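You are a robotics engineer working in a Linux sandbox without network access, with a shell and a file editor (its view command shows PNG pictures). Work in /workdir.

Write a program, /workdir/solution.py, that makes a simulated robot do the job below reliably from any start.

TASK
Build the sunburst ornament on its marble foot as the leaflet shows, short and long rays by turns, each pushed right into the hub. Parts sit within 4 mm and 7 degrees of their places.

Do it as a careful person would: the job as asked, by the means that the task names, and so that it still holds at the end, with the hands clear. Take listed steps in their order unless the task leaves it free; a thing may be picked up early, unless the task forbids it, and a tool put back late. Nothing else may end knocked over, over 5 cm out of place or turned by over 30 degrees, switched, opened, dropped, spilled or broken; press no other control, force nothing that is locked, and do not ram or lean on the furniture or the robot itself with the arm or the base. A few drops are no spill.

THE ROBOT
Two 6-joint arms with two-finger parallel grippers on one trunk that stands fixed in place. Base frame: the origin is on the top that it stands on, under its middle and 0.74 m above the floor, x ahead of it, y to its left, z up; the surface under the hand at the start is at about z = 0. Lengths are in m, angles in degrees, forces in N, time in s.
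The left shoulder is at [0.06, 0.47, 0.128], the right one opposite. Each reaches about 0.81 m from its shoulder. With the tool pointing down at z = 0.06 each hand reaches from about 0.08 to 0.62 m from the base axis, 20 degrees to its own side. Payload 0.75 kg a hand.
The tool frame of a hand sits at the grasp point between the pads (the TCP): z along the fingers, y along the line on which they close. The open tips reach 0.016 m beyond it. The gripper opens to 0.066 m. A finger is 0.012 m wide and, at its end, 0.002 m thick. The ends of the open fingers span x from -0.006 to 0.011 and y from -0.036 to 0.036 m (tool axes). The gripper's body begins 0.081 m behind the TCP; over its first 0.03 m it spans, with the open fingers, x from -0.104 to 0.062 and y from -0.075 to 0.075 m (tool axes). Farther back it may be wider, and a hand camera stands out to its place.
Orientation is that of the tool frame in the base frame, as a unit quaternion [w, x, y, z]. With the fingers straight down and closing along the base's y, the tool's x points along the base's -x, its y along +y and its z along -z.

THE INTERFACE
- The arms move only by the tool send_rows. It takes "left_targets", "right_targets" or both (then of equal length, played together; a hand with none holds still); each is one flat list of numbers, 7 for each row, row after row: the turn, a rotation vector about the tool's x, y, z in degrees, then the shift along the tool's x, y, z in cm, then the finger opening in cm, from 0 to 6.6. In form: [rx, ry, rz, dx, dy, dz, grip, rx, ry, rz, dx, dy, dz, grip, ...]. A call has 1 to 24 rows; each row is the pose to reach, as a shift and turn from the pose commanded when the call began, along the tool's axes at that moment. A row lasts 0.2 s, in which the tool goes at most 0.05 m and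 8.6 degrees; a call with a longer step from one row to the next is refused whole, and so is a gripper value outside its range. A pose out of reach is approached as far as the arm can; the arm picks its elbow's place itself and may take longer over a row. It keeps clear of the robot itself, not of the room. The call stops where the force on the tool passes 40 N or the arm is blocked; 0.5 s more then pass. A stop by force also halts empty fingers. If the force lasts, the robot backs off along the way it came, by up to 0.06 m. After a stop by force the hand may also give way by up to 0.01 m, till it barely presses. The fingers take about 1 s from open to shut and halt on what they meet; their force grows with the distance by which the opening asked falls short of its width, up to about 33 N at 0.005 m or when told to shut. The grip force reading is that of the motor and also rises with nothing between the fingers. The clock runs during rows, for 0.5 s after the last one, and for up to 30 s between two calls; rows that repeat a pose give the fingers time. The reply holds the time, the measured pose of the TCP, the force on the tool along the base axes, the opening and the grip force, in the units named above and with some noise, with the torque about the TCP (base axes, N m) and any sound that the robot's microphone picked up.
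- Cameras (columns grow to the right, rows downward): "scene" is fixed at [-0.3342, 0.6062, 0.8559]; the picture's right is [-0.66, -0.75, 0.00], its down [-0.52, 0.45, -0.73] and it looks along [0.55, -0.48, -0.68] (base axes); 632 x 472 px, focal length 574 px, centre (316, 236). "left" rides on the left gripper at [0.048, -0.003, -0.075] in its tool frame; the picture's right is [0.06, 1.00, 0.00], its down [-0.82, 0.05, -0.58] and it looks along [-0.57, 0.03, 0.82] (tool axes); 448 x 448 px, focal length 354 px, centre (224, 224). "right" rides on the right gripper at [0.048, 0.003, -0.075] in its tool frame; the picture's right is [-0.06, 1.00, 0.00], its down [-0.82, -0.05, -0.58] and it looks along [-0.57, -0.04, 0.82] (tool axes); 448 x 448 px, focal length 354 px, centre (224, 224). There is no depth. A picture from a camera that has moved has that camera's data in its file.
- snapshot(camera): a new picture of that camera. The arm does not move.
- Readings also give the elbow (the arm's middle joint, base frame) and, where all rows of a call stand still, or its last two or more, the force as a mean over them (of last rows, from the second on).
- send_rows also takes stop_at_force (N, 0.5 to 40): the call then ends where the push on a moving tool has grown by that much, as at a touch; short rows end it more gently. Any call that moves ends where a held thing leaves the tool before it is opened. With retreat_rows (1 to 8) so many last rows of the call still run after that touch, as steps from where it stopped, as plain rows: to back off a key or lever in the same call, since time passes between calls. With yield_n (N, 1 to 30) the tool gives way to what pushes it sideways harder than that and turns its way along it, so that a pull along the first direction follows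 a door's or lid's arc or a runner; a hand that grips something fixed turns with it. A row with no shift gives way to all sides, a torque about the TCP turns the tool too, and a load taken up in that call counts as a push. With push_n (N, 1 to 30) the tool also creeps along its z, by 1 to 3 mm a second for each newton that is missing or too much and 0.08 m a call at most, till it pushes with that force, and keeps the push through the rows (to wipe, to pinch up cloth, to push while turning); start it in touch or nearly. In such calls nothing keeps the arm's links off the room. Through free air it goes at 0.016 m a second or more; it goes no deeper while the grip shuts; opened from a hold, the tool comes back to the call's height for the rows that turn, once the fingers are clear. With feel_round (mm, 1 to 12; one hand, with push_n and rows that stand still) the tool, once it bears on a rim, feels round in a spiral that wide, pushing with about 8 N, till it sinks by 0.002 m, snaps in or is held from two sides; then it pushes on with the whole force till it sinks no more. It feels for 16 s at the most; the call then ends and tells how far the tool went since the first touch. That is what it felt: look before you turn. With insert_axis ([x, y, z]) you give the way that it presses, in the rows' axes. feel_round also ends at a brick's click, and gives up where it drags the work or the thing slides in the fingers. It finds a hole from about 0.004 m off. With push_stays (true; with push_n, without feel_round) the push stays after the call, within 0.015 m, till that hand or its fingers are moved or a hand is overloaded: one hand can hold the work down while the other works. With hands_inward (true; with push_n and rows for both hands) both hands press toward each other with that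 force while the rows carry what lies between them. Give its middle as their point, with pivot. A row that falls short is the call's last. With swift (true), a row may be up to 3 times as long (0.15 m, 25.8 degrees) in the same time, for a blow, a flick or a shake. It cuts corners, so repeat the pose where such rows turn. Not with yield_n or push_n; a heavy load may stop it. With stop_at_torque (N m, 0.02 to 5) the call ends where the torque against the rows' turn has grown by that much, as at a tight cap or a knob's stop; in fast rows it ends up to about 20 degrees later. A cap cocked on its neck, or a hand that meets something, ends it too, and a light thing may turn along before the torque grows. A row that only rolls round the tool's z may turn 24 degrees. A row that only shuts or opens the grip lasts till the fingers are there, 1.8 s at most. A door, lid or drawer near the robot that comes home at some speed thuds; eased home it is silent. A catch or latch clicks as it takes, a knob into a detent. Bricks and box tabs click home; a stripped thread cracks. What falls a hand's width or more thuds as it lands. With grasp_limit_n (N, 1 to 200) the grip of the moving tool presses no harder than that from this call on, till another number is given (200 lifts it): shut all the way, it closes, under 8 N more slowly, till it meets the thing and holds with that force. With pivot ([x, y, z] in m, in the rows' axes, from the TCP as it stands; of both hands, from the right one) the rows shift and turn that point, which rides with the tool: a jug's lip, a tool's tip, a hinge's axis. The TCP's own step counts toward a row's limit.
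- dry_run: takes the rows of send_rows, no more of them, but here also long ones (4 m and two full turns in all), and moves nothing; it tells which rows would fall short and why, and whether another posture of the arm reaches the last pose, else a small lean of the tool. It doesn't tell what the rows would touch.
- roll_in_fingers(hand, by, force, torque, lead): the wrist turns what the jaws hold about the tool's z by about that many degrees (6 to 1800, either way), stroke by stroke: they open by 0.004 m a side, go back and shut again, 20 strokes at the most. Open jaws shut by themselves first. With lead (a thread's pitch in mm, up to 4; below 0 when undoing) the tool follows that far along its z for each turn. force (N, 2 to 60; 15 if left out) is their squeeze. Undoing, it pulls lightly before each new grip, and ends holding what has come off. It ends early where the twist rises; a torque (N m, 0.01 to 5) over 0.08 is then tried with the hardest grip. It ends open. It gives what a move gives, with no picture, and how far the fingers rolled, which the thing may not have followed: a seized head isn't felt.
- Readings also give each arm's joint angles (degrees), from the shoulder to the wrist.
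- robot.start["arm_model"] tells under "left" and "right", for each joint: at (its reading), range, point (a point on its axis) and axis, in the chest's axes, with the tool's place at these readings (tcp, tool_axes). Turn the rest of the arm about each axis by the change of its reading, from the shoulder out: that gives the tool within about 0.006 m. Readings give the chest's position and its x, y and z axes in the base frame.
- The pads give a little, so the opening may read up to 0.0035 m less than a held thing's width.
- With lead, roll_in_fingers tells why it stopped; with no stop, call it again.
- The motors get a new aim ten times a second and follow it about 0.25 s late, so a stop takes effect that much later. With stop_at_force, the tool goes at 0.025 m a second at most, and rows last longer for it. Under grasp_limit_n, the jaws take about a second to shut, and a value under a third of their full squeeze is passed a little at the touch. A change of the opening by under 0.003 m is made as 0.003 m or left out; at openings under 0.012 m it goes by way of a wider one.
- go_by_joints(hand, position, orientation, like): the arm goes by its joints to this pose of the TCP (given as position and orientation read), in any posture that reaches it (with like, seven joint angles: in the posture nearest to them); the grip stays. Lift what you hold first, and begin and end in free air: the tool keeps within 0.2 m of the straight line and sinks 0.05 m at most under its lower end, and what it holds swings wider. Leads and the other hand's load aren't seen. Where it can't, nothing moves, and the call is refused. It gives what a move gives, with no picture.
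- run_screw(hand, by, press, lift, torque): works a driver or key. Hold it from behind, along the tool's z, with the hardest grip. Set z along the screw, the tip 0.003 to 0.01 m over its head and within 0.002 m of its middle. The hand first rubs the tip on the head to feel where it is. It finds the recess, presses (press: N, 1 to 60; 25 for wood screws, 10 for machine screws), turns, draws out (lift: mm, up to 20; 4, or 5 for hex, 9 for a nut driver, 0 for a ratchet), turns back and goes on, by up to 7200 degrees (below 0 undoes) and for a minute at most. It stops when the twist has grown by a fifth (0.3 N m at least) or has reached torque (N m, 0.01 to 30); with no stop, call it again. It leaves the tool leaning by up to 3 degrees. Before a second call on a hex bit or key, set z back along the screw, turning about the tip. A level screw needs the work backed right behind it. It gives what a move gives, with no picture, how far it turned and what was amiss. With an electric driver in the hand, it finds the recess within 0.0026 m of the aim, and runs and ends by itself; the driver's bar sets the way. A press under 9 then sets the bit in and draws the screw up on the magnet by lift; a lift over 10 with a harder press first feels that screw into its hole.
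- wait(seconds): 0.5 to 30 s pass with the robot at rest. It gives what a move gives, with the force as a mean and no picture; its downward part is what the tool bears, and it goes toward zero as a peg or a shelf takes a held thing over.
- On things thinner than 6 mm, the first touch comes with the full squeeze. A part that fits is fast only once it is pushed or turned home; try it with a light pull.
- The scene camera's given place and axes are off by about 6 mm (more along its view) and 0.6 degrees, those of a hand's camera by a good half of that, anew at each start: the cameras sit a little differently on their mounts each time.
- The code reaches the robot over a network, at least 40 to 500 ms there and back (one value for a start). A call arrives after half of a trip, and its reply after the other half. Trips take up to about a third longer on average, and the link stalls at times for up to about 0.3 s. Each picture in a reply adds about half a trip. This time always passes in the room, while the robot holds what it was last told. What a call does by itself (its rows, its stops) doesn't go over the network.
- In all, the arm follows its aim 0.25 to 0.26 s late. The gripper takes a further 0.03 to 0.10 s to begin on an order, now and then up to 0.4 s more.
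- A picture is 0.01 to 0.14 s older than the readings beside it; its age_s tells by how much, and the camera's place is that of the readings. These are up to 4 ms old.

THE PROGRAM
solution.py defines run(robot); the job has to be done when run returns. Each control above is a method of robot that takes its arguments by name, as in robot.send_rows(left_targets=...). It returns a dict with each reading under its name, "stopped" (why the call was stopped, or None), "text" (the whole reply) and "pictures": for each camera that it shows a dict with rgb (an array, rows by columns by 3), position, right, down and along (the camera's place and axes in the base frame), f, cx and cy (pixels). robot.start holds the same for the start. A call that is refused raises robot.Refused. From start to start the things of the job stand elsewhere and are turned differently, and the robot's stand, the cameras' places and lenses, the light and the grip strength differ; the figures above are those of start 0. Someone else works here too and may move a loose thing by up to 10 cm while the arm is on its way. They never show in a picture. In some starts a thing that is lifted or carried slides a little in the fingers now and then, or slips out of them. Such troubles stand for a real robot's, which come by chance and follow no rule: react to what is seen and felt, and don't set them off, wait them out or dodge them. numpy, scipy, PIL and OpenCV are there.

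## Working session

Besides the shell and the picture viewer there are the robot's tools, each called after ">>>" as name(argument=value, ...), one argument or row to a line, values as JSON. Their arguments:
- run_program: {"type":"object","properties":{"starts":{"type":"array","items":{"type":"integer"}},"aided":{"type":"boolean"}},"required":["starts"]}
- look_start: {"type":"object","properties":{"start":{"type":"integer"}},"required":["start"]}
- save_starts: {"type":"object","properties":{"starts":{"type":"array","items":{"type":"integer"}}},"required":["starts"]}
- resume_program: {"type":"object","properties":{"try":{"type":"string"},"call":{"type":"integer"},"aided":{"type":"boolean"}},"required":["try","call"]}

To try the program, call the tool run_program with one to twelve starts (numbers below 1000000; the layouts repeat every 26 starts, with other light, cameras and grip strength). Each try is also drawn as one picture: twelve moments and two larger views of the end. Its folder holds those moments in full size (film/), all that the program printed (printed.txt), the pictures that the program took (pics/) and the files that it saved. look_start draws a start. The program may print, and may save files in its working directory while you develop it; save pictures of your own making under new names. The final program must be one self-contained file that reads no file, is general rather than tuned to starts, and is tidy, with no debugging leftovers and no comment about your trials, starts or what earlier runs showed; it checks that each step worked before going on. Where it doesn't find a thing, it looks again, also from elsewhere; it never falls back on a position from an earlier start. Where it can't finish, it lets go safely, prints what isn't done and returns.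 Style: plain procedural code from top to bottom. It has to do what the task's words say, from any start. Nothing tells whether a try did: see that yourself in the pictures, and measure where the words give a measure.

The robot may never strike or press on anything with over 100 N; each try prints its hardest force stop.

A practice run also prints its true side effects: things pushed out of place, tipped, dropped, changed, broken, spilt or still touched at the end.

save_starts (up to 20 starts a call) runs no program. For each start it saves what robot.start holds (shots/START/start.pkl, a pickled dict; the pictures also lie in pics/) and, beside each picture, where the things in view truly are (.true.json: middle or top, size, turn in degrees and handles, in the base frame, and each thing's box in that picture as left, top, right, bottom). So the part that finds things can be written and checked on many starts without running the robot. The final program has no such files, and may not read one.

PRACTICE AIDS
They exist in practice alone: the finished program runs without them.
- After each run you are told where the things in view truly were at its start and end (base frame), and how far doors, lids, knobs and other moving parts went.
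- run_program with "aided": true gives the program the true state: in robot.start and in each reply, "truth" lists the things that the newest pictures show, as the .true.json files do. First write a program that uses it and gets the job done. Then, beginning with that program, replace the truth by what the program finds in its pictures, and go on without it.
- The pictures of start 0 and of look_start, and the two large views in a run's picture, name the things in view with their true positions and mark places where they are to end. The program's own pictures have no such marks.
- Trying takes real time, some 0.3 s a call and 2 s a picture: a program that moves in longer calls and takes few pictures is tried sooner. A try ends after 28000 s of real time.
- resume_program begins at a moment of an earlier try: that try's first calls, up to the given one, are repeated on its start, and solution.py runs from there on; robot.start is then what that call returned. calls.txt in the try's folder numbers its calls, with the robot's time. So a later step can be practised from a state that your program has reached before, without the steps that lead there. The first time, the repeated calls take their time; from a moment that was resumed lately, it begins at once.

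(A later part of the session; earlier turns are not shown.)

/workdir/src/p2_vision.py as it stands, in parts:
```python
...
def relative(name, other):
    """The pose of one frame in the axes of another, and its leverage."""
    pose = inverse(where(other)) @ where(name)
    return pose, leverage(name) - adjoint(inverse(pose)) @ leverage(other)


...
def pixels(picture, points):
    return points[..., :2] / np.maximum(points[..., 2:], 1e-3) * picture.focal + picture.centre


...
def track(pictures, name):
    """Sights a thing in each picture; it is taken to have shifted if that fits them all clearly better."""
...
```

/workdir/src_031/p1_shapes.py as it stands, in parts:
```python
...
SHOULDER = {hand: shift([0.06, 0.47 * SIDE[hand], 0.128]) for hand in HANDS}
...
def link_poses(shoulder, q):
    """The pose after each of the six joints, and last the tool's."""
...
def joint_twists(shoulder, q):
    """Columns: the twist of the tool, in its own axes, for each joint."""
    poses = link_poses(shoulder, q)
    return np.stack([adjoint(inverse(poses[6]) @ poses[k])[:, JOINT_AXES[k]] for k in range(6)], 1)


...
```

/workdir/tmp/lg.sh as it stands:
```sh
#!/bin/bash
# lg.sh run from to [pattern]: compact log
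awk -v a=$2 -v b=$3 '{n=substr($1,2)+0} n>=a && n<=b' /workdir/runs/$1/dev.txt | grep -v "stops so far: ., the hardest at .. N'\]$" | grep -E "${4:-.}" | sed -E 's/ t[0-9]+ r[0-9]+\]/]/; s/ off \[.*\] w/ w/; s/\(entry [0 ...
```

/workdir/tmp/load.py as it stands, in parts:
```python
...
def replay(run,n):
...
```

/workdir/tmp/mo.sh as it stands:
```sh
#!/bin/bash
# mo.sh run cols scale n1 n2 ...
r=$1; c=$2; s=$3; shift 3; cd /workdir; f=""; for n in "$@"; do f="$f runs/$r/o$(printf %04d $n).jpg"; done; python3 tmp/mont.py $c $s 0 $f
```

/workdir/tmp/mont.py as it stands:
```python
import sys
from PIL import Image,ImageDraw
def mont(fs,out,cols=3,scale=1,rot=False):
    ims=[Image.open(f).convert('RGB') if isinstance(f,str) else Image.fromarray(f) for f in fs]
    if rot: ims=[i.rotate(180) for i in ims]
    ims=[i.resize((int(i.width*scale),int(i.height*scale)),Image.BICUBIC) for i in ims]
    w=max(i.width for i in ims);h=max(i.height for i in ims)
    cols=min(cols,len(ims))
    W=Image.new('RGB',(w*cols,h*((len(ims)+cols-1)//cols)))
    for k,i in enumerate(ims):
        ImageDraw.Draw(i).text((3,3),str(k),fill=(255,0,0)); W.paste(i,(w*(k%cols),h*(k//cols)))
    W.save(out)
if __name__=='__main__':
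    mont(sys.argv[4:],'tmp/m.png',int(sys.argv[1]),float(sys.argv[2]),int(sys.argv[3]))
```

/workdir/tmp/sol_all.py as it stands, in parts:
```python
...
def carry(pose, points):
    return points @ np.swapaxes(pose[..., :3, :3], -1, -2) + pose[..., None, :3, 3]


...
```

View /workdir/tmp/m.png

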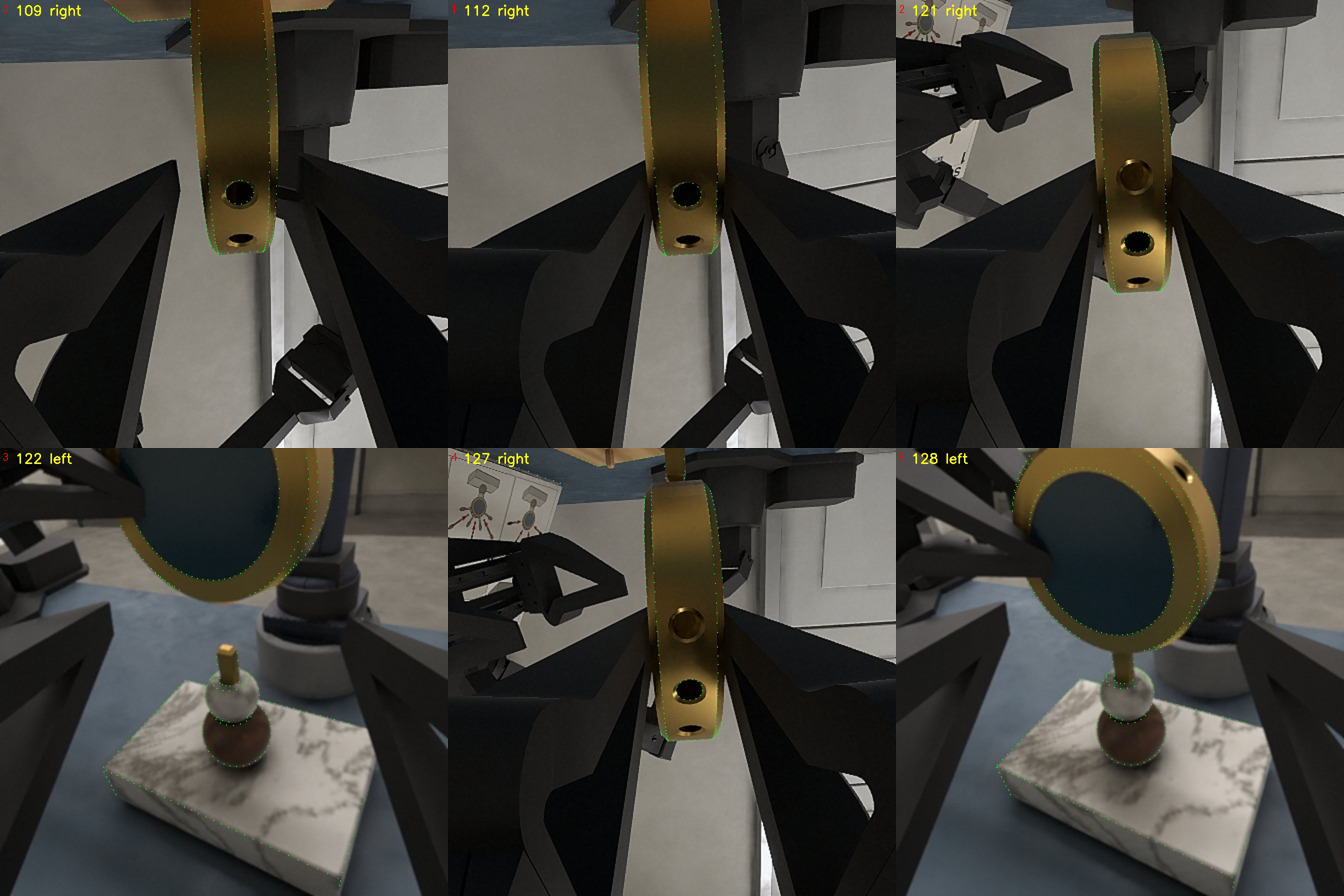

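```bash
cd /workdir && W=200 tmp/lg.sh 036_start61 245 272 | sed -E 's/(foot|hub|sr[123]|lr.):[0-9.\/]+ ?//g' | cut -c1-170;  ls runs/036_start61/o02[567]*.jpg | xargs -n1 basename | tr '\n' ' '; python3 - <<'E'
import pickle,numpy as np
np.set_printoptions(precision=1,suppress=True,linewidth=200)
L=pickle.load(open('runs/036_start61/log.pkl','rb'))
for r in L:
    if 259<=r[0]<=283: print(r[0],r[1],np.degrees(r[3]),r[4],r[5])
L=pickle.load(open('runs/036_start53/log.pkl','rb'))
for r in L:
    if 104<=r[0]<=118: print(r[0],r[1],np.degrees(r[3]),r[4],r[5])
E
tmp/mo.sh 036_start61 3 0.5 256 259 263
```

```text
[246] pic 246 left sr0:0.77/3 sr0:0.79/2 
[246] in hand pad [ 6.4 -1.06 59.28] lean -72 roll -0 w 10.4
[246] INJECT short ray 0 [ 0. -0. 0.]
[248] grip left 18 -> 18.5 mm 0.0 N
[249] grip left 0 -> 0.0 mm 14.2 N
[249] CHECKPOINT injected
[249] TROUBLE Failed('the short ray has slipped out') lost set()
[250] grip left 30 -> 30.0 mm 0.1 N
[251] CHECKPOINT recovered
[251] SEARCH short ray 0
[255] grip right 66 -> 65.5 mm 0.1 N
[255] go move_to_view right [ 44. 3. 86. 28. 101. 93.] cost 4.3 best 4.3 of 134
[256] ROOM ['short ray 0'] 18 False 21s
[256] CONFIRM short ray 0
[256] pic 256 right sr0:0.14/0 sr0:0.12/0 sr0:0.16/0 sr0:0.12/1 sr0:0.17/3 sr0:0.22/7 sr0:0.07/1 sr0:0.09/2 sr0:0.12/2 <discover short ray 0 0.58> 
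[258] go move_to_view right [ 64. 1. 102. 23. 75. 92.] cost 2.2 best 2.2 of 87
[259] pic 259 right sr0:0.64/1 sr0:0.64/1 sr0:0.64/0 
[259] TROUBLE Failed('no short ray is in reach') lost set()
[259] CHECKPOINT recovered
[259] ROOM ['short ray 0'] 18 False 22s
[259] PICK short ray 0 right skew 0
[260] grip right 29 -> 28.5 mm 0.1 N
[262] go approach right [ 73. -5. 136. 6. 23. 19.] cost 17.3 best 17.3 of 3
[263] pic 263 right sr0:0.57/2 sr0:0.55/1 sr0:0.55/1
[266] REPLY stopped in row 6 (right hand): the force on the tool passed its limit at 40 N (the readings are from after the stop); the commanded pose is now the measured o
[267] TROUBLE Failed('the right arm stopped: stopped in row 6 (right hand): the force on the tool passed its limit at 40 N (the readings are from after the stop); the com
[267] CHECKPOINT recovered
[267] ROOM ['short ray 0'] 17.69921636223304 False 22s
[267] PICK short ray 0 right skew 0
[269] go approach right [ 73. -5. 136. 6. 22. 19.] cost 15.7 best 15.7 of 3
[270] pic 270 right sr0:0.59/2 sr0:0.58/0 sr0:0.58/0
[271] REPLY stopped in row 8 (right hand): the force on the tool passed its limit at 40 N (the readings are from after the stop); the commanded pose is now the measured o
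[272] TROUBLE Failed('the right arm stopped: stopped in row 8 (right hand): the force on the tool passed its limit at 40 N (the readings are from after the stop); the com
[272] CHECKPOINT recovered
[272] ROOM ['short ray 0'] 18 False 22s
[272] PICK short ray 0 right skew 0
o0256.jpg o0259.jpg o0263.jpg o0270.jpg o0275.jpg 262 right [ 72.4  -5.  136.    7.9  22.6  19.5] [2.1, 0.7, 6.4] [-0.28, 0.23, -0.08]
264 right [ 72.6   2.6 135.   11.   15.9  17.5] [-5.3, -21.5, 21.0] [-0.83, 0.05, -0.16]
265 right [ 72.5   2.4 135.3  10.4  15.8  18.1] [-5.3, -25.4, 24.5] [-0.81, -0.05, -0.16]
269 right [ 72.4  -5.8 136.3   7.   22.7  20.5] [3.1, 10.6, -4.2] [0.38, -0.01, -0.07]
274 right [ 72.3  -5.2 135.7   8.   23.   19.5] [4.3, 10.8, -4.6] [0.34, -0.07, -0.12]
279 right [ 72.2  -5.2 135.9   7.1  22.8  20.6] [3.1, 9.3, -5.4] [0.33, -0.08, -0.09]
281 right [ 72.5   2.7 134.8   9.8  16.   18.2] [-5.4, -25.1, 26.6] [-1.12, 0.01, -0.13]
105 right [  64.8   48.4   69.3  100.3   41.7 -117.3] [-5.7, -13.4, 3.9] [-0.07, -0.11, 0.02]
107 right [  67.5   55.    58.    96.    38.5 -110.1] [-5.9, -16.3, 3.7] [0.14, 0.18, 0.3]
108 right [  67.5   54.7   58.3   96.6   38.6 -110.9] [-5.4, -16.1, 2.9] [0.15, 0.18, 0.24]
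111 right [  67.5   52.3   57.4   91.5   38.4 -104.1] [4.0, 5.8, -11.3] [0.04, 0.17, 0.23]
117 right [  72.8   -5.8  137.5  149.5   27.8 -157.5] [5.3, 11.3, -9.4] [0.24, -0.08, 0.19]
```

View /workdir/tmp/m.png

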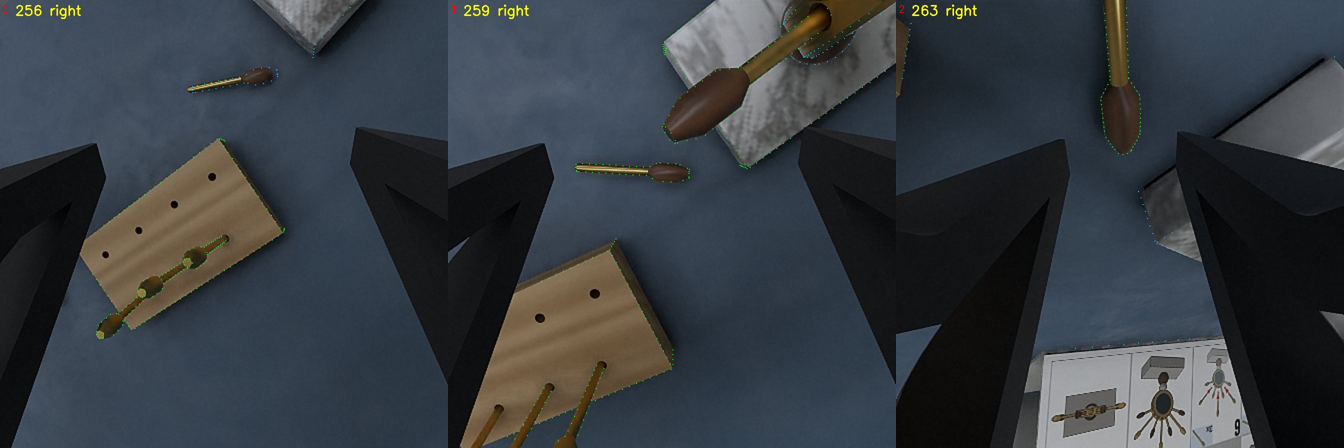

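```bash
cd /workdir/tmp && grep -n "def joint_twists" -A12 ../src/p1_shapes.py; cat > t39.py <<'E'
from load import *
import itertools
rows=[]
for f in glob.glob('/workdir/runs/03[016]_*/log.pkl'):
    if 'start71' in f: continue
    for r in pickle.load(open(f,'rb')):
        n,h,aim,q,F,T,load,goal,rising=r
        tool=link_poses(SHOULDER[h],q)[6]; J=joint_twists(SHOULDER[h],q); R=tool[:3,:3]
        w=np.r_[R.T@T,R.T@F]; rows.append((q,J,J.T@w,np.array(rising)*2-1,np.linalg.norm(F),f.split('/')[-2],n))
tau=np.array([r[2] for r in rows]); sg=np.array([r[3] for r in rows])
print(len(rows)); print('median signed',np.median(tau*sg,0)); print('90% abs',np.percentile(abs(tau),90,axis=0))
c=np.percentile(abs(tau),90,axis=0)
S=np.array(list(itertools.product((-1,1),repeat=6)))*c
W=np.array([np.linalg.norm(np.linalg.solve(r[1].T,S.T)[3:],axis=0).max() for r in rows]); F=np.array([r[4] for r in rows])
for a,b in zip([0,10,15,20,25,30,35,40,50],[10,15,20,25,30,35,40,50,999]):
    m=(W>=a)&(W<b)
    if m.any(): print(a,b,m.sum(),np.percentile(F[m],[50,90,100]).round(1),np.degrees(np.median([r[0] for r,k in zip(rows,m) if k],0)).round()[[2,4]])
def worst(q,h='right'):
    return np.linalg.norm(np.linalg.solve(joint_twists(SHOULDER[h],np.radians(q)).T,S.T)[3:],axis=0).max()
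for q in ([67.5,52.3,57.4,91.5,38.4,-104],[72.5,2.4,135.3,10.4,15.8,18.1],[72.4,-5,136,7.9,22.6,19.5],[72.8,-5.8,137.5,149.5,27.8,-157],[70,30,90,120,30,0],[70,40,70,90,20,0],[50,0,110,0,80,0],[50,50,40,0,80,0],[50,50,40,90,80,0],[50,50,40,90,40,0]): print(q,round(worst(q)))
E
python3 t39.py; cd ..; for r in runs/02[4-9]*/dev.txt runs/03*/dev.txt; do grep -B3 "REPLY.*passed its limit" $r | grep -E "go |REPLY" | cut -c1-110 | sed "s|^|$(echo $r | cut -d/ -f2) |"; done | head -20
```

```text
130:def joint_twists(shoulder, q):
131-    """Columns: the twist of the tool, in its own axes, for each joint."""
132-    poses = link_poses(shoulder, q)
133-    return np.stack([adjoint(inverse(poses[6]) @ poses[k])[:, JOINT_AXES[k]] for k in range(6)], 1)
134-
135-
136-# ---------------------------------------------------------------- solids and outlines
137-
138-def solid(points):
139-    """A convex body as its bounding planes, with a ball that holds it."""
140-    planes = np.unique(ConvexHull(points).equations.round(6), axis=0)
141-    centre = (points.min(0) + points.max(0)) / 2
142-    return planes, centre, np.linalg.norm(points - centre, axis=1).max()
3112
median signed [-0.031 -1.033 -1.838  0.052 -0.348  0.015]
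90% abs [1.894 2.385 3.431 0.825 2.687 0.099]
20 25 251 [ 7.8 12.  19.4] [127.  80.]
25 30 1510 [ 7.3 11.9 37. ] [118.  60.]
30 35 800 [ 8.1 14.  19.9] [90. 89.]
35 40 243 [13.3 18.7 21.7] [76. 73.]
40 50 255 [15.4 22.4 26. ] [64. 65.]
50 999 53 [19.5 24.4 25.6] [50. 94.]
[67.5, 52.3, 57.4, 91.5, 38.4, -104] 45
[72.5, 2.4, 135.3, 10.4, 15.8, 18.1] 27
[72.4, -5, 136, 7.9, 22.6, 19.5] 26
[72.8, -5.8, 137.5, 149.5, 27.8, -157] 27
[70, 30, 90, 120, 30, 0] 32
[70, 40, 70, 90, 20, 0] 41
[50, 0, 110, 0, 80, 0] 27
[50, 50, 40, 0, 80, 0] 79
[50, 50, 40, 90, 80, 0] 64
[50, 50, 40, 90, 40, 0] 69
024_start3 [604 t1576 r3189] REPLY stopped in row 20 (right hand): the force on the tool passed its limit at 54 N (the re
024_start3 [607 t1583 r3201] REPLY stopped in row 2 (right hand): the force on the tool passed its limit at 47 N (the rea
024_start3 [610 t1590 r3213] REPLY stopped in row 2 (right hand): the force on the tool passed its limit at 44 N (the rea
024_start3 [613 t1596 r3224] REPLY stopped in row 2 (right hand): the force on the tool passed its limit at 40 N (the rea
024_start3 [616 t1604 r3237] REPLY stopped in row 2 (right hand): the force on the tool passed its limit at 40 N (the rea
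024_start8 [123 t223 r426] REPLY stopped in row 3 (right hand): the force on the tool passed its limit at 40 N (the readi
024_start8 [126 t226 r431] REPLY stopped in row 6 (right hand): the force on the tool passed its limit at 40 N (the readi
027_start19 [298 t566 r890] go close_on right [  65.  -22.  140.   45.   70. -118.] cost 2.9 best 2.9 of 248
027_start19 [301 t570 r897] REPLY stopped in row 6 (right hand): the force on the tool passed its limit at 44 N (the readi
029_start25 [225 t446 r56] REPLY stopped in row 5 (right hand): the force on the tool passed its limit at 45 N (the readin
036_start53 [114 t221 r360] REPLY stopped in row 3 (right hand): the force on the tool passed its limit at 40 N (the readi
036_start61 [262 t466 r953] go approach right [ 73.  -5. 136.   6.  23.  19.] cost 17.3 best 17.3 of 3
036_start61 [266 t472 r962] REPLY stopped in row 6 (right hand): the force on the tool passed its limit at 40 N (the readi
036_start61 [269 t497 r1007] go approach right [ 73.  -5. 136.   6.  22.  19.] cost 15.7 best 15.7 of 3
036_start61 [271 t500 r1012] REPLY stopped in row 8 (right hand): the force on the tool passed its limit at 40 N (the read
036_start61 [274 t524 r1059] go approach right [ 73.  -5. 136.   6.  23.  19.] cost 16.3 best 16.3 of 3
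036_start61 [276 t527 r1063] REPLY stopped in row 8 (right hand): the force on the tool passed its limit at 40 N (the read
036_start61 [279 t551 r1109] go approach right [ 73.  -5. 136.   6.  23.  19.] cost 16.1 best 16.1 of 3
036_start61 [282 t556 r1116] REPLY stopped in row 6 (right hand): the force on the tool passed its limit at 40 N (the read
```

```bash
cd /workdir/tmp && sed -n '/^def edge/,/^# ------.*the kit/p' ../src/p1_shapes.py
```

```text
def edge(start, end, step, weight):
    """Outline rows (point, direction, weight) along a straight edge."""
    count = max(1, int(np.linalg.norm(end - start) / step))
    along = (np.arange(count)[:, None] + 0.5) / count
    return np.column_stack([start + along * (end - start), np.tile([*unit(end - start), weight], (count, 1))])


def ring(radius, height, step, weight=1.0):
    count = max(10, int(2 * np.pi * radius / step))
    angles = np.arange(count) * 2 * np.pi / count
    cos, sin, one = np.cos(angles), np.sin(angles), np.ones(count)
    return np.column_stack([radius * cos, radius * sin, height * one, -sin, cos, 0 * one, weight * one])


def moved(pose, rows):
    return np.column_stack([carry(pose, rows[:, :3]), rows[:, 3:6] @ pose[:3, :3].T, rows[:, 6]])


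def box_outline(eye, box, step, crease=0.3):
    """The edges of a box that show from the eye, without the shaded ones at its bottom."""
    facing = [eye < box[0], eye > box[1]]
    rows = [np.zeros((0, 7))]
    for a, i, j in np.ndindex(3, 2, 2):
        b, c = (a + 1) % 3, (a + 2) % 3
        start, end = box[0].copy(), box[1].copy()
        start[[b, c]] = end[[b, c]] = box[i, b], box[j, c]
        faces = int(facing[i][b]) + int(facing[j][c])
        if faces and end[2] > box[0, 2]:
            rows.append(edge(start, end, step, 1.0 if faces == 1 else crease))
    return np.vstack(rows)


def spun_outline(eye, profile, step, crease=0.3):
    """The outline of a convex profile turned about z."""
    normals = unit(np.diff(profile, axis=0)[:, ::-1] * [1, -1])
    off_axis, bearing = np.hypot(*eye[:2]) + 1e-9, np.arctan2(eye[1], eye[0])
    rows = [np.zeros((0, 7))]
    for k in range(1, len(normals)):
        circle = ring(*profile[k], step)
        outward = circle[:, :2] @ eye[:2] / profile[k, 0] - profile[k, 0]
        faces = sum(n[0] * outward + n[1] * (eye[2] - profile[k, 1]) > 0 for n in normals[k - 1:k + 1])
        sharp = normals[k - 1] @ normals[k] < 0.75
        circle[:, 6] = (faces == 1) + (faces == 2) * sharp * crease
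        rows.append(circle)
    for (r0, z0), (r1, z1), normal in zip(profile, profile[1:], normals):
        cosine = (r0 - normal[1] * (eye[2] - z0) / normal[0]) / off_axis if normal[0] > 0.05 else 2
        for side in (-1, 1) if abs(cosine) < 1 else ():
            out = turn(2, bearing + side * np.arccos(cosine))[:3, 0]
            rows.append(edge(r0 * out + z0 * Z, r1 * out + z1 * Z, step, 1.0))
    return np.vstack(rows)


# ---------------------------------------------------------------- the kit
```

```bash
cd /workdir/tmp && cat > t40.py <<'E'
from load import *
ims=[]
for run,n in [('036_start53',122),('036_start53',121),('036_start53',128)]:
    p=replay('/workdir/runs/'+run,n); track([p],'hub')
    c=pixels(p,carry(relative('hub',p.hand+' camera')[0],np.array([[0.016,0,-0.036]])))[0].round().astype(int) if n!=121 else np.array([235,50])
    c=np.clip(c,75,373)
    ims.append(cv2.resize(p.rgb[c[1]-75:c[1]+75,c[0]-75:c[0]+75],None,fx=3,fy=3,interpolation=cv2.INTER_CUBIC))
cv2.imwrite('m.png',np.clip(np.hstack(ims)[...,::-1]*1.5,0,255))
E
python3 t40.py
```

```text
[ WARN:0@3.030] global loadsave.cpp:1063 imwrite_ Unsupported depth image for selected encoder is fallbacked to CV_8U.
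```

View /workdir/tmp/m.png

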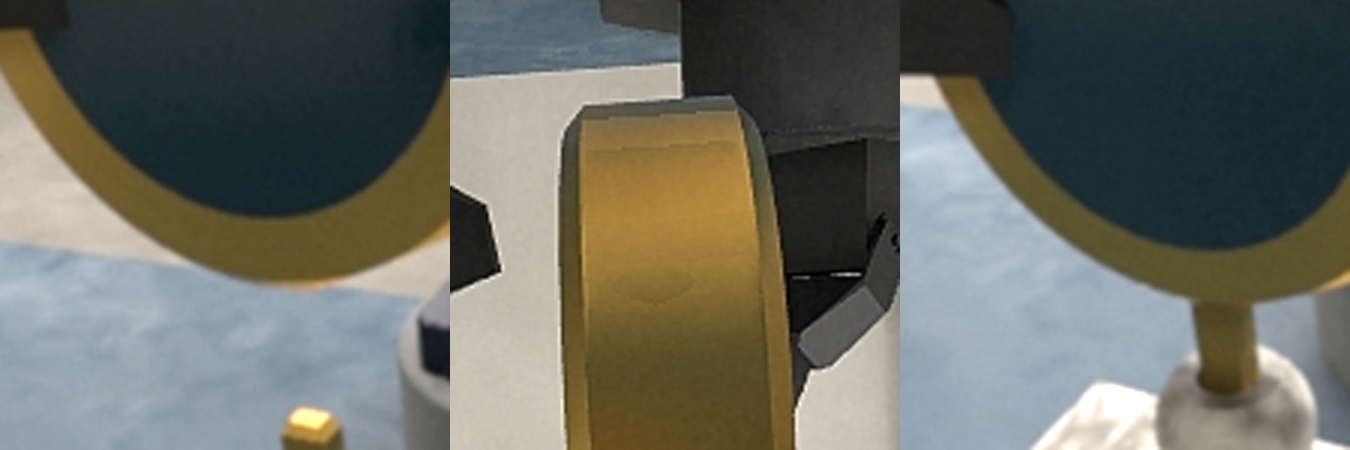

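```bash
cd /workdir && wc -l src/*.py && cat build.sh && cat tmp/ed.py
```

```text
   165 src/dev.py
   402 src/p1_shapes.py
   709 src/p2_vision.py
   387 src/p3_motion.py
   785 src/p4_task.py
  2448 total
#!/bin/bash
# build.sh [final | extra.py]
cd /workdir
cat src/p*.py > solution.py
if [ "$1" != final ]; then cat src/dev.py $1 >> solution.py; fi
python3 -m py_compile solution.py && wc -l solution.py
def sub(f, a, b, n=1):
    f = "/workdir/src/" + {"1": "p1_shapes", "2": "p2_vision", "3": "p3_motion", "4": "p4_task", "d": "dev"}[str(f)] + ".py"
    s = open(f).read(); assert s.count(a) >= 1, (f, a); assert n == 0 or s.count(a) == 1, ("many", a); open(f, "w").write(s.replace(a, b))
def cut(f, start, end, b):
    f = "/workdir/src/" + {"1": "p1_shapes", "2": "p2_vision", "3": "p3_motion", "4": "p4_task", "d": "dev"}[str(f)] + ".py"
    s = open(f).read(); i = s.index(start); j = s.index(end, i + 1) if end else len(s); open(f, "w").write(s[:i] + b + s[j:])
```

```bash
cd /workdir && cat src/p1_shapes.py
```

```text
"""Builds the sunburst ornament: two beads and the hub on the foot's post, then the rays.

The hand cameras fit the parts' known outlines; the same fits calibrate both arms as the
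job goes on. Every move is planned in joint space against a model of the bench.
"""
from contextlib import suppress
from functools import lru_cache
from itertools import product
from types import SimpleNamespace

import cv2
import numpy as np
from scipy.sparse.csgraph import dijkstra
from scipy.spatial import ConvexHull
from scipy.spatial.transform import Rotation

MM, DEG = 0.001, np.pi / 180
X, Y, Z = np.eye(3)
HANDS = ("left", "right")
SIDE = {"left": 1, "right": -1}
OTHER = {"left": "right", "right": "left"}
rng = np.random.default_rng(0)


class Failed(Exception):
    """A step did not work; the message says which."""


# ---------------------------------------------------------------- poses (4 x 4, stackable)

def shift(offset):
    offset = np.asarray(offset, float)
    pose = np.tile(np.eye(4), offset.shape[:-1] + (1, 1))
    pose[..., :3, 3] = offset
    return pose


def turn(axis, angle):
    """A turn about the x, y or z axis (0, 1, 2)."""
    pose = np.tile(np.eye(4), np.shape(angle) + (1, 1))
    i, j = (axis + 1) % 3, (axis + 2) % 3
    pose[..., i, i] = pose[..., j, j] = np.cos(angle)
    pose[..., j, i] = np.sin(angle)
    pose[..., i, j] = -np.sin(angle)
    return pose


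def inverse(pose):
    out = pose.copy()
    out[..., :3, :3] = np.swapaxes(pose[..., :3, :3], -1, -2)
    out[..., :3, 3:] = -out[..., :3, :3] @ pose[..., :3, 3:]
    return out


def carry(pose, points):
    return points @ np.swapaxes(pose[..., :3, :3], -1, -2) + pose[..., None, :3, 3]


def from_twist(twist):
    """The pose for a rotation vector followed by a shift."""
    pose = shift(twist[..., 3:])
    pose[..., :3, :3] = Rotation.from_rotvec(twist[..., :3]).as_matrix()
    return pose


def to_twist(pose):
    return np.concatenate([Rotation.from_matrix(pose[..., :3, :3]).as_rotvec(), pose[..., :3, 3]], -1)


def adjoint(pose):
    """Takes a small twist from the pose's own axes to its parent's."""
    rot = pose[:3, :3]
    return np.block([[rot, np.zeros((3, 3))], [np.cross(pose[:3, 3], rot.T).T, rot]])


def unit(v):
    return v / (np.linalg.norm(v, axis=-1, keepdims=True) + 1e-12)


def aimed(origin, z_axis, x_hint):
    """Poses at origin with the given z axis, and x as near to the hint as can be."""
    z_axis = unit(z_axis)
    y_axis = unit(np.cross(z_axis, x_hint))
    pose = shift(origin)
    pose[..., :3, :3] = np.stack([np.cross(y_axis, z_axis), y_axis, z_axis], -1)
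    return pose


# ---------------------------------------------------------------- the arms

UPPER_ARM, FOREARM, WRIST_TO_TCP = np.array([0.0596, 0, 0.3]), 0.3, 0.1997
JOINT_AXES = (2, 1, 1, 0, 1, 0)
SHOULDER = {hand: shift([0.06, 0.47 * SIDE[hand], 0.128]) for hand in HANDS}
CAMERA = {hand: turn(2, -3.465 * DEG * SIDE[hand]) @ shift([0.048, 0, -0.075])
          @ turn(1, -35.13 * DEG) @ turn(2, 90 * DEG) for hand in HANDS}
# The robot stops its first joint short of its own base; the wrist is kept bent one way.
JOINT_LOW = {"left": np.array([-76.2, -48, 40, -170, 10, -170]) * DEG,
             "right": np.array([-60, -48, 40, -170, 10, -170]) * DEG}
JOINT_HIGH = {"left": np.array([60, 67, 172, 170, 122, 170]) * DEG,
              "right": np.array([76.2, 67, 172, 170, 122, 170]) * DEG}


def link_poses(shoulder, q):
    """The pose after each of the six joints, and last the tool's."""
    offsets = (0 * X, 0 * X, UPPER_ARM, FOREARM * X, 0 * X, 0 * X)
    angles = q - 90 * DEG * np.eye(6)[2]
    poses = [shoulder]
    for k in range(6):
        poses.append(poses[-1] @ shift(offsets[k]) @ turn(JOINT_AXES[k], angles[..., k]))
    return poses[1:] + [poses[-1] @ shift(WRIST_TO_TCP * X) @ turn(1, 90 * DEG)]


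def joint_angles(shoulder, tool):
    """The joint angles that give these tool poses, NaN where they are too far away."""
    tool = inverse(shoulder) @ tool
    x, y, z = np.moveaxis(tool[..., :3, 3] - WRIST_TO_TCP * tool[..., :3, 2], -1, 0)
    out, upper = np.hypot(x, y), np.linalg.norm(UPPER_ARM)
    far = np.hypot(out, z)
    cosine = (upper ** 2 + far ** 2 - FOREARM ** 2) / (2 * upper * far)
    rise = np.arctan2(z, out) + np.arccos(np.where(np.abs(cosine) < 1, cosine, np.nan))
    waist, lean = np.arctan2(y, x), np.arctan2(UPPER_ARM[2], UPPER_ARM[0]) - rise
    pitch = -np.arctan2(z - upper * np.sin(rise), out - upper * np.cos(rise))
    wrist = inverse(turn(2, waist) @ turn(1, pitch)) @ tool @ turn(1, -90 * DEG)
    return np.stack([waist, lean, pitch - lean + 90 * DEG,
                     np.arctan2(wrist[..., 1, 0], -wrist[..., 2, 0]),
                     np.arccos(np.clip(wrist[..., 0, 0], -1, 1)),
                     np.arctan2(wrist[..., 0, 1], wrist[..., 0, 2])], -1)


def joint_twists(shoulder, q):
    """Columns: the twist of the tool, in its own axes, for each joint."""
    poses = link_poses(shoulder, q)
    return np.stack([adjoint(inverse(poses[6]) @ poses[k])[:, JOINT_AXES[k]] for k in range(6)], 1)


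# ---------------------------------------------------------------- solids and outlines

def solid(points):
    """A convex body as its bounding planes, with a ball that holds it."""
    planes = np.unique(ConvexHull(points).equations.round(6), axis=0)
    centre = (points.min(0) + points.max(0)) / 2
    return planes, centre, np.linalg.norm(points - centre, axis=1).max()


def placed(pose, body):
    planes, centre, reach = body
    return planes @ inverse(pose), pose[:3, :3] @ centre + pose[:3, 3], reach


def corners(low, high):
    return np.array([[x, y, z] for x in (low[0], high[0]) for y in (low[1], high[1]) for z in (low[2], high[2])])


def spun(profile, sides=12):
    """Points of a profile of (radius, height) turned about z."""
    angles = np.arange(sides) * 2 * np.pi / sides
    return np.array([[r * np.cos(a), r * np.sin(a), z] for r, z in profile for a in angles])


def balls_along(start, end, radius):
    """A row of balls (x, y, z, radius) that covers a rod."""
    count = 1 + int(np.ceil(np.linalg.norm(np.subtract(end, start)) / (1.1 * radius)))
    return np.column_stack([np.linspace(start, end, count), np.full(count, radius)])


def edge(start, end, step, weight):
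    """Outline rows (point, direction, weight) along a straight edge."""
    count = max(1, int(np.linalg.norm(end - start) / step))
    along = (np.arange(count)[:, None] + 0.5) / count
    return np.column_stack([start + along * (end - start), np.tile([*unit(end - start), weight], (count, 1))])


def ring(radius, height, step, weight=1.0):
    count = max(10, int(2 * np.pi * radius / step))
    angles = np.arange(count) * 2 * np.pi / count
    cos, sin, one = np.cos(angles), np.sin(angles), np.ones(count)
    return np.column_stack([radius * cos, radius * sin, height * one, -sin, cos, 0 * one, weight * one])


def moved(pose, rows):
    return np.column_stack([carry(pose, rows[:, :3]), rows[:, 3:6] @ pose[:3, :3].T, rows[:, 6]])


def box_outline(eye, box, step, crease=0.3):
    """The edges of a box that show from the eye, without the shaded ones at its bottom."""
    facing = [eye < box[0], eye > box[1]]
    rows = [np.zeros((0, 7))]
    for a, i, j in np.ndindex(3, 2, 2):
        b, c = (a + 1) % 3, (a + 2) % 3
        start, end = box[0].copy(), box[1].copy()
        start[[b, c]] = end[[b, c]] = box[i, b], box[j, c]
        faces = int(facing[i][b]) + int(facing[j][c])
        if faces and end[2] > box[0, 2]:
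            rows.append(edge(start, end, step, 1.0 if faces == 1 else crease))
    return np.vstack(rows)


def spun_outline(eye, profile, step, crease=0.3):
    """The outline of a convex profile turned about z."""
    normals = unit(np.diff(profile, axis=0)[:, ::-1] * [1, -1])
    off_axis, bearing = np.hypot(*eye[:2]) + 1e-9, np.arctan2(eye[1], eye[0])
    rows = [np.zeros((0, 7))]
    for k in range(1, len(normals)):
        circle = ring(*profile[k], step)
        outward = circle[:, :2] @ eye[:2] / profile[k, 0] - profile[k, 0]
        faces = sum(n[0] * outward + n[1] * (eye[2] - profile[k, 1]) > 0 for n in normals[k - 1:k + 1])
        sharp = normals[k - 1] @ normals[k] < 0.75
        circle[:, 6] = (faces == 1) + (faces == 2) * sharp * crease
        rows.append(circle)
    for (r0, z0), (r1, z1), normal in zip(profile, profile[1:], normals):
        cosine = (r0 - normal[1] * (eye[2] - z0) / normal[0]) / off_axis if normal[0] > 0.05 else 2
        for side in (-1, 1) if abs(cosine) < 1 else ():
            out = turn(2, bearing + side * np.arccos(cosine))[:3, 0]
            rows.append(edge(r0 * out + z0 * Z, r1 * out + z1 * Z, step, 1.0))
    return np.vstack(rows)


# ---------------------------------------------------------------- the kit

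FOOT_BOX = np.array([[-70, -45, 2], [70, 45, 31.6]]) * MM
POST_BOX = np.array([[-4, -3, 31.6], [4, 3, 103.6]]) * MM
POST_TOP, FOOT_TOP = 105 * MM, 32 * MM
BLOCKS = {"hub holder": np.array([[-45, -40, 0], [45, 40, 22.1]]) * MM,
          "ray holder": np.array([[-90.2, -50.2, 0], [90.2, 50.2, 28.5]]) * MM}
BEADS = {"large bead": (19.2 * MM, 15.9 * MM), "small bead": (14 * MM, 10.6 * MM)}  # radius, half height
BORE = 5.4 * MM
HUB_RADIUS, HUB_HALF, HUB_FLAT, HUB_GLASS = 42 * MM, 9 * MM, 40 * MM, 31.4 * MM
HUB_PROFILE = np.array([[0, -9], [40, -9], [42, -7], [42, 7], [40, 9], [0, 9]]) * MM
SOCKET_PITCH, SOCKET_RADIUS, SOCKET_DEPTH = 24 * DEG, 3.35 * MM, 22 * MM
RAY_LENGTH = {"short ray": 80 * MM, "long ray": 115 * MM}
RAY_RADIUS, HEAD_LENGTH = 2.9 * MM, 28.7 * MM
HEAD_PROFILE = np.array([[2.9, -28.7], [6.4, -22], [6.4, -8], [3, 0], [0, 0]]) * MM
LEAFLET_FACE = np.array([[-210, -97, 0], [210, -97, 0], [210, 53, 265], [-210, 53, 265]]) * MM


def kind_of(name):
    return name.rstrip(" 0123456789")


def shaft_profile(kind):
    neck = RAY_LENGTH[kind] - HEAD_LENGTH
    return np.array([[0, 0], [RAY_RADIUS - 0.8 * MM, 0], [RAY_RADIUS, 0.8 * MM], [RAY_RADIUS, neck]])


def outline(kind, eye):
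    """The edges that a thing shows to an eye, both in its own axes. A ray's origin is its tip."""
    step = 0.009 * max(np.linalg.norm(eye), 0.1)
    if kind == "foot":
        rows = [box_outline(eye, FOOT_BOX, step), box_outline(eye, POST_BOX, step, 0)]
    elif kind in BLOCKS:
        rows = [box_outline(eye, BLOCKS[kind], step)]
    elif kind == "leaflet":
        rows = [edge(LEAFLET_FACE[k - 1], LEAFLET_FACE[k], 2 * step, 1.0) for k in range(4)]
    elif kind in BEADS:
        radius, half = BEADS[kind]
        far = np.linalg.norm(eye)
        rim = ring(radius * np.sqrt(1 - (radius / far) ** 2), radius ** 2 / far, step)
        rim = moved(aimed(0 * Z, eye, np.array([0.6, 0.7, 0.4])), rim)
        rows = [rim[np.abs(rim[:, 2]) < half - MM]]
        for side in (-1, 1):
            flat = ring(np.sqrt(radius ** 2 - half ** 2), side * half, step, 0.8)
            rows.append(flat[(flat[:, :3] @ eye > radius ** 2) | (side * eye[2] > half)])
        if abs(eye[2]) > half + 0.15 * far:
            rows.append(ring(BORE, np.sign(eye[2]) * half, 0.6 * step))
    elif kind == "hub":
        upright = turn(0, 90 * DEG)
        rim = moved(upright, spun_outline(eye @ upright[:3, :3], HUB_PROFILE, step, 0.15))
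        rows = [rim[rim[:, 2] > 3 * MM - HUB_FLAT]]
        if abs(eye[1]) > 0.3 * np.linalg.norm(eye):
            rows.append(moved(upright, ring(HUB_GLASS, -np.sign(eye[1]) * (HUB_HALF + 0.2 * MM), step)))
        for socket in turn(1, np.arange(-3, 4) * SOCKET_PITCH):
            if unit(eye - HUB_RADIUS * socket[:3, 2]) @ socket[:3, 2] > 0.55:
                rows.append(moved(socket, ring(SOCKET_RADIUS, HUB_RADIUS - MM, 0.7 * step)))
    else:
        rows = [spun_outline(eye, HEAD_PROFILE + [0, RAY_LENGTH[kind]], step),
                spun_outline(eye, shaft_profile(kind), step, 0)]
    rows = np.vstack(rows)
    return rows[rows[:, 6] > 0]


def width_of(kind):
    return 2 * (BEADS[kind][0] if kind in BEADS else HUB_HALF if kind == "hub" else HEAD_PROFILE[1, 0])


def mouth_of(kind):
    """The point of a part that meets the post or the socket first."""
    return -Z * (BEADS[kind][1] if kind in BEADS else HUB_FLAT if kind == "hub" else 0)


def seat_of(kind, socket=0):
    """Where a part belongs: the thing that bears it, its pose there, and how far it slides in."""
    large, small = (2 * BEADS[bead][1] for bead in BEADS)
    if kind in RAY_LENGTH:
        bearer, depth = "hub", SOCKET_DEPTH
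        pose = turn(1, socket * SOCKET_PITCH) @ shift((HUB_RADIUS - SOCKET_DEPTH) * Z)
    else:
        bottom = FOOT_TOP + {"large bead": 0, "small bead": large, "hub": large + small}[kind]
        bearer, depth, pose = "foot", POST_TOP - bottom, shift(bottom * Z - mouth_of(kind))
    return SimpleNamespace(kind=kind, socket=socket, bearer=bearer, pose=pose, depth=depth, play=1)


def slot_of(kind, pose):
    """Where a part stands on its holder, in the same form."""
    bearer, depth = ("hub holder", 16 * MM) if kind == "hub" else ("ray holder", 20 * MM)
    return SimpleNamespace(kind=kind, socket=0, bearer=bearer, pose=pose, depth=depth, play=1)


# The leaflet's steps, in order. Sockets count from the hub's top.
SEATS = [seat_of("large bead"), seat_of("small bead"), seat_of("hub"),
         *(seat_of("short ray", socket) for socket in (1, -1, 3, -3)),
         *(seat_of("long ray", socket) for socket in (2, -2, 0))]
SLOTS = {"hub": slot_of("hub", shift(62.5 * MM * Z)),
         **{f"{kind} {k}": slot_of(kind, shift(np.array([x, y, 8.8]) * MM))
            for kind, xs, y in (("short ray", (-66, -22, 22, 66), -26), ("long ray", (-44, 0, 44), 26))
            for k, x in enumerate(xs)}}


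def bead_profile(radius, half):
    return [(np.sqrt(radius ** 2 - z ** 2), z) for z in np.linspace(-half, half, 5)]


def hub_points():
    points = carry(turn(0, 90 * DEG), spun(HUB_PROFILE[1:-1], 24))
    return np.maximum(points, [-1, -1, -HUB_FLAT])


SOLIDS = {
    "foot": [solid(corners(*FOOT_BOX)), solid(corners(POST_BOX[0], POST_BOX[1] + 1.4 * MM * Z))],
    "hub holder": [solid(corners(*BLOCKS["hub holder"])), solid(corners([-0.004, -0.003, 0], [0.004, 0.003, 0.038]))],
    "ray holder": [solid(corners(*BLOCKS["ray holder"]))],
    "leaflet": [solid(np.vstack([LEAFLET_FACE, LEAFLET_FACE[:2] * [1, -1, 1]]))],
    "hub": [solid(hub_points())],
    **{kind: [solid(spun(bead_profile(*BEADS[kind])))] for kind in BEADS},
    **{kind: [solid(spun(HEAD_PROFILE[:-1] + [0, length], 8)), solid(spun(shaft_profile(kind)[1:], 8))]
       for kind, length in RAY_LENGTH.items()},
}
BALLS = {
    "hub": np.vstack([balls_along(0.033 * out, -0.033 * out, HUB_HALF + MM)
                      for out in turn(1, np.arange(8) * np.pi / 8)[:, :3, 0]]),
    **{kind: np.array([[0, 0, 0, BEADS[kind][0]]]) for kind in BEADS},
    **{kind: np.vstack([balls_along(0.004 * Z, (length - HEAD_LENGTH) * Z, 0.004),
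                        balls_along((length - 0.022) * Z, (length - 0.007) * Z, 0.007)])
       for kind, length in RAY_LENGTH.items()},
    **{kind: np.vstack([balls_along(*corners(*box)[[a, b]] * [1, 1, 0] + 0.016 * Z, 0.008)
                        for a, b in ((0, 2), (2, 6), (6, 4), (4, 0))]) for kind, box in BLOCKS.items()},
}


# ---------------------------------------------------------------- the robot's shape

WIDE_OPEN = 66 * MM
PAD_X = 3 * MM  # the fingers' middle lies this far along the tool's x
PAD = np.array([PAD_X, 0, 9 * MM])
FINGER_LEVELS = np.array([[17, 4.8, 1.5], [-48, 29, 21], [-72, 21, 22]]) * MM  # z, half width, thickness
HAND_BOXES = np.array([[[-20, -76, -98], [38, 76, -72]], [[-38, -20, -135], [16, 20, -85]],
                       [[-115, -23, -138], [-60, 23, -94]], [[-62, -15, -133], [-38, 15, -112]]]) * MM
CAMERA_BALL = np.array([[55, 0, -82, 12]]) * MM
HAND_BODIES = [solid(corners(*box)) for box in HAND_BOXES] + [solid(corners([0.04, -0.012, -0.094], [0.067, 0.012, -0.07]))]
LINKS = [(1, (0, 0, 0), (0, 0, 0.3), 0.04), (2, (0, 0, 0), (0.3, 0, 0), 0.04),  # joint, from, to, radius
         (4, (-0.02, 0, 0), (0.085, 0, 0), 0.04)]


def finger_points(opening, side):
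    return np.array([[PAD_X + across * half, side * (opening / 2 + out * thick), z]
                     for z, half, thick in FINGER_LEVELS for across in (-1, 1) for out in (0, 1)])


@lru_cache(8)
def hand_balls(opening):
    """Balls that fill the gripper, in tool axes; those of its body are a little too large."""
    rows = [CAMERA_BALL + [0, 0, 0, 2 * MM], balls_along([-0.011, 0, -0.115], [0, 0, -0.2], 0.034)]
    rows += [balls_along([x, -0.066, -0.085], [x, 0.066, -0.085], 0.018) for x in (-0.009, 0.009, 0.027)]
    rows += [balls_along([-0.098, y, -0.111], [-0.05, y, -0.125], 0.022) for y in (-0.008, 0.008)]
    for z in np.array([15.5, 13, 10, 6, 1, -5, -13, -23, -35, -48, -62]) * MM:
        half, thick = (np.interp(-z, -FINGER_LEVELS[:, 0], FINGER_LEVELS[:, k]) for k in (1, 2))
        radius = max(0.58 * thick, 1.6 * MM)
        for y in np.array([-1, 1]) * (opening + thick) / 2:
            count = int(np.ceil(min(half / radius, 3))) + 1
            rows.append([[PAD_X + x, y, z, radius] for x in np.linspace(-1, 1, count) * (half - 0.8 * radius)])
    return np.vstack(rows)


def rod(start, end, radius):
    length = np.linalg.norm(np.subtract(end, start))
    pose = aimed(np.array(start), np.subtract(end, start), np.array([0.3, 0.9, 0.1]))
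    sides = [[np.cos(a), np.sin(a), 0, -0.95 * radius] for a in np.arange(8) * np.pi / 4]
    planes = np.array(sides + [[0, 0, -1, 0], [0, 0, 1, -length]])
    return placed(pose, (planes, length / 2 * Z, np.hypot(length / 2, radius)))


def fixtures():
    """The bench top, the mast between the arms and the arms' bases."""
    bodies = [solid(corners([-1, -1, -0.1], [1, 1, -0.003])), rod([0, 0, 0], [0, 0, 0.1], 0.052),
              rod([-0.01, 0, 0.1], [-0.15, 0, 0.6], 0.03)]
    for hand in HANDS:
        ground = shift(SHOULDER[hand][:3, 3] * [1, 1, 0])
        plate = np.vstack([spun([(0.11, 0), (0.11, 0.02), (0.062, 0.08)]), corners([-0.2, -0.055, 0], [0, 0.055, 0.06])])
        bodies += [placed(ground, solid(plate)), placed(ground, solid(spun([(0.075, 0), (0.075, 0.16)])))]
    return bodies


FIXTURES = fixtures()
```

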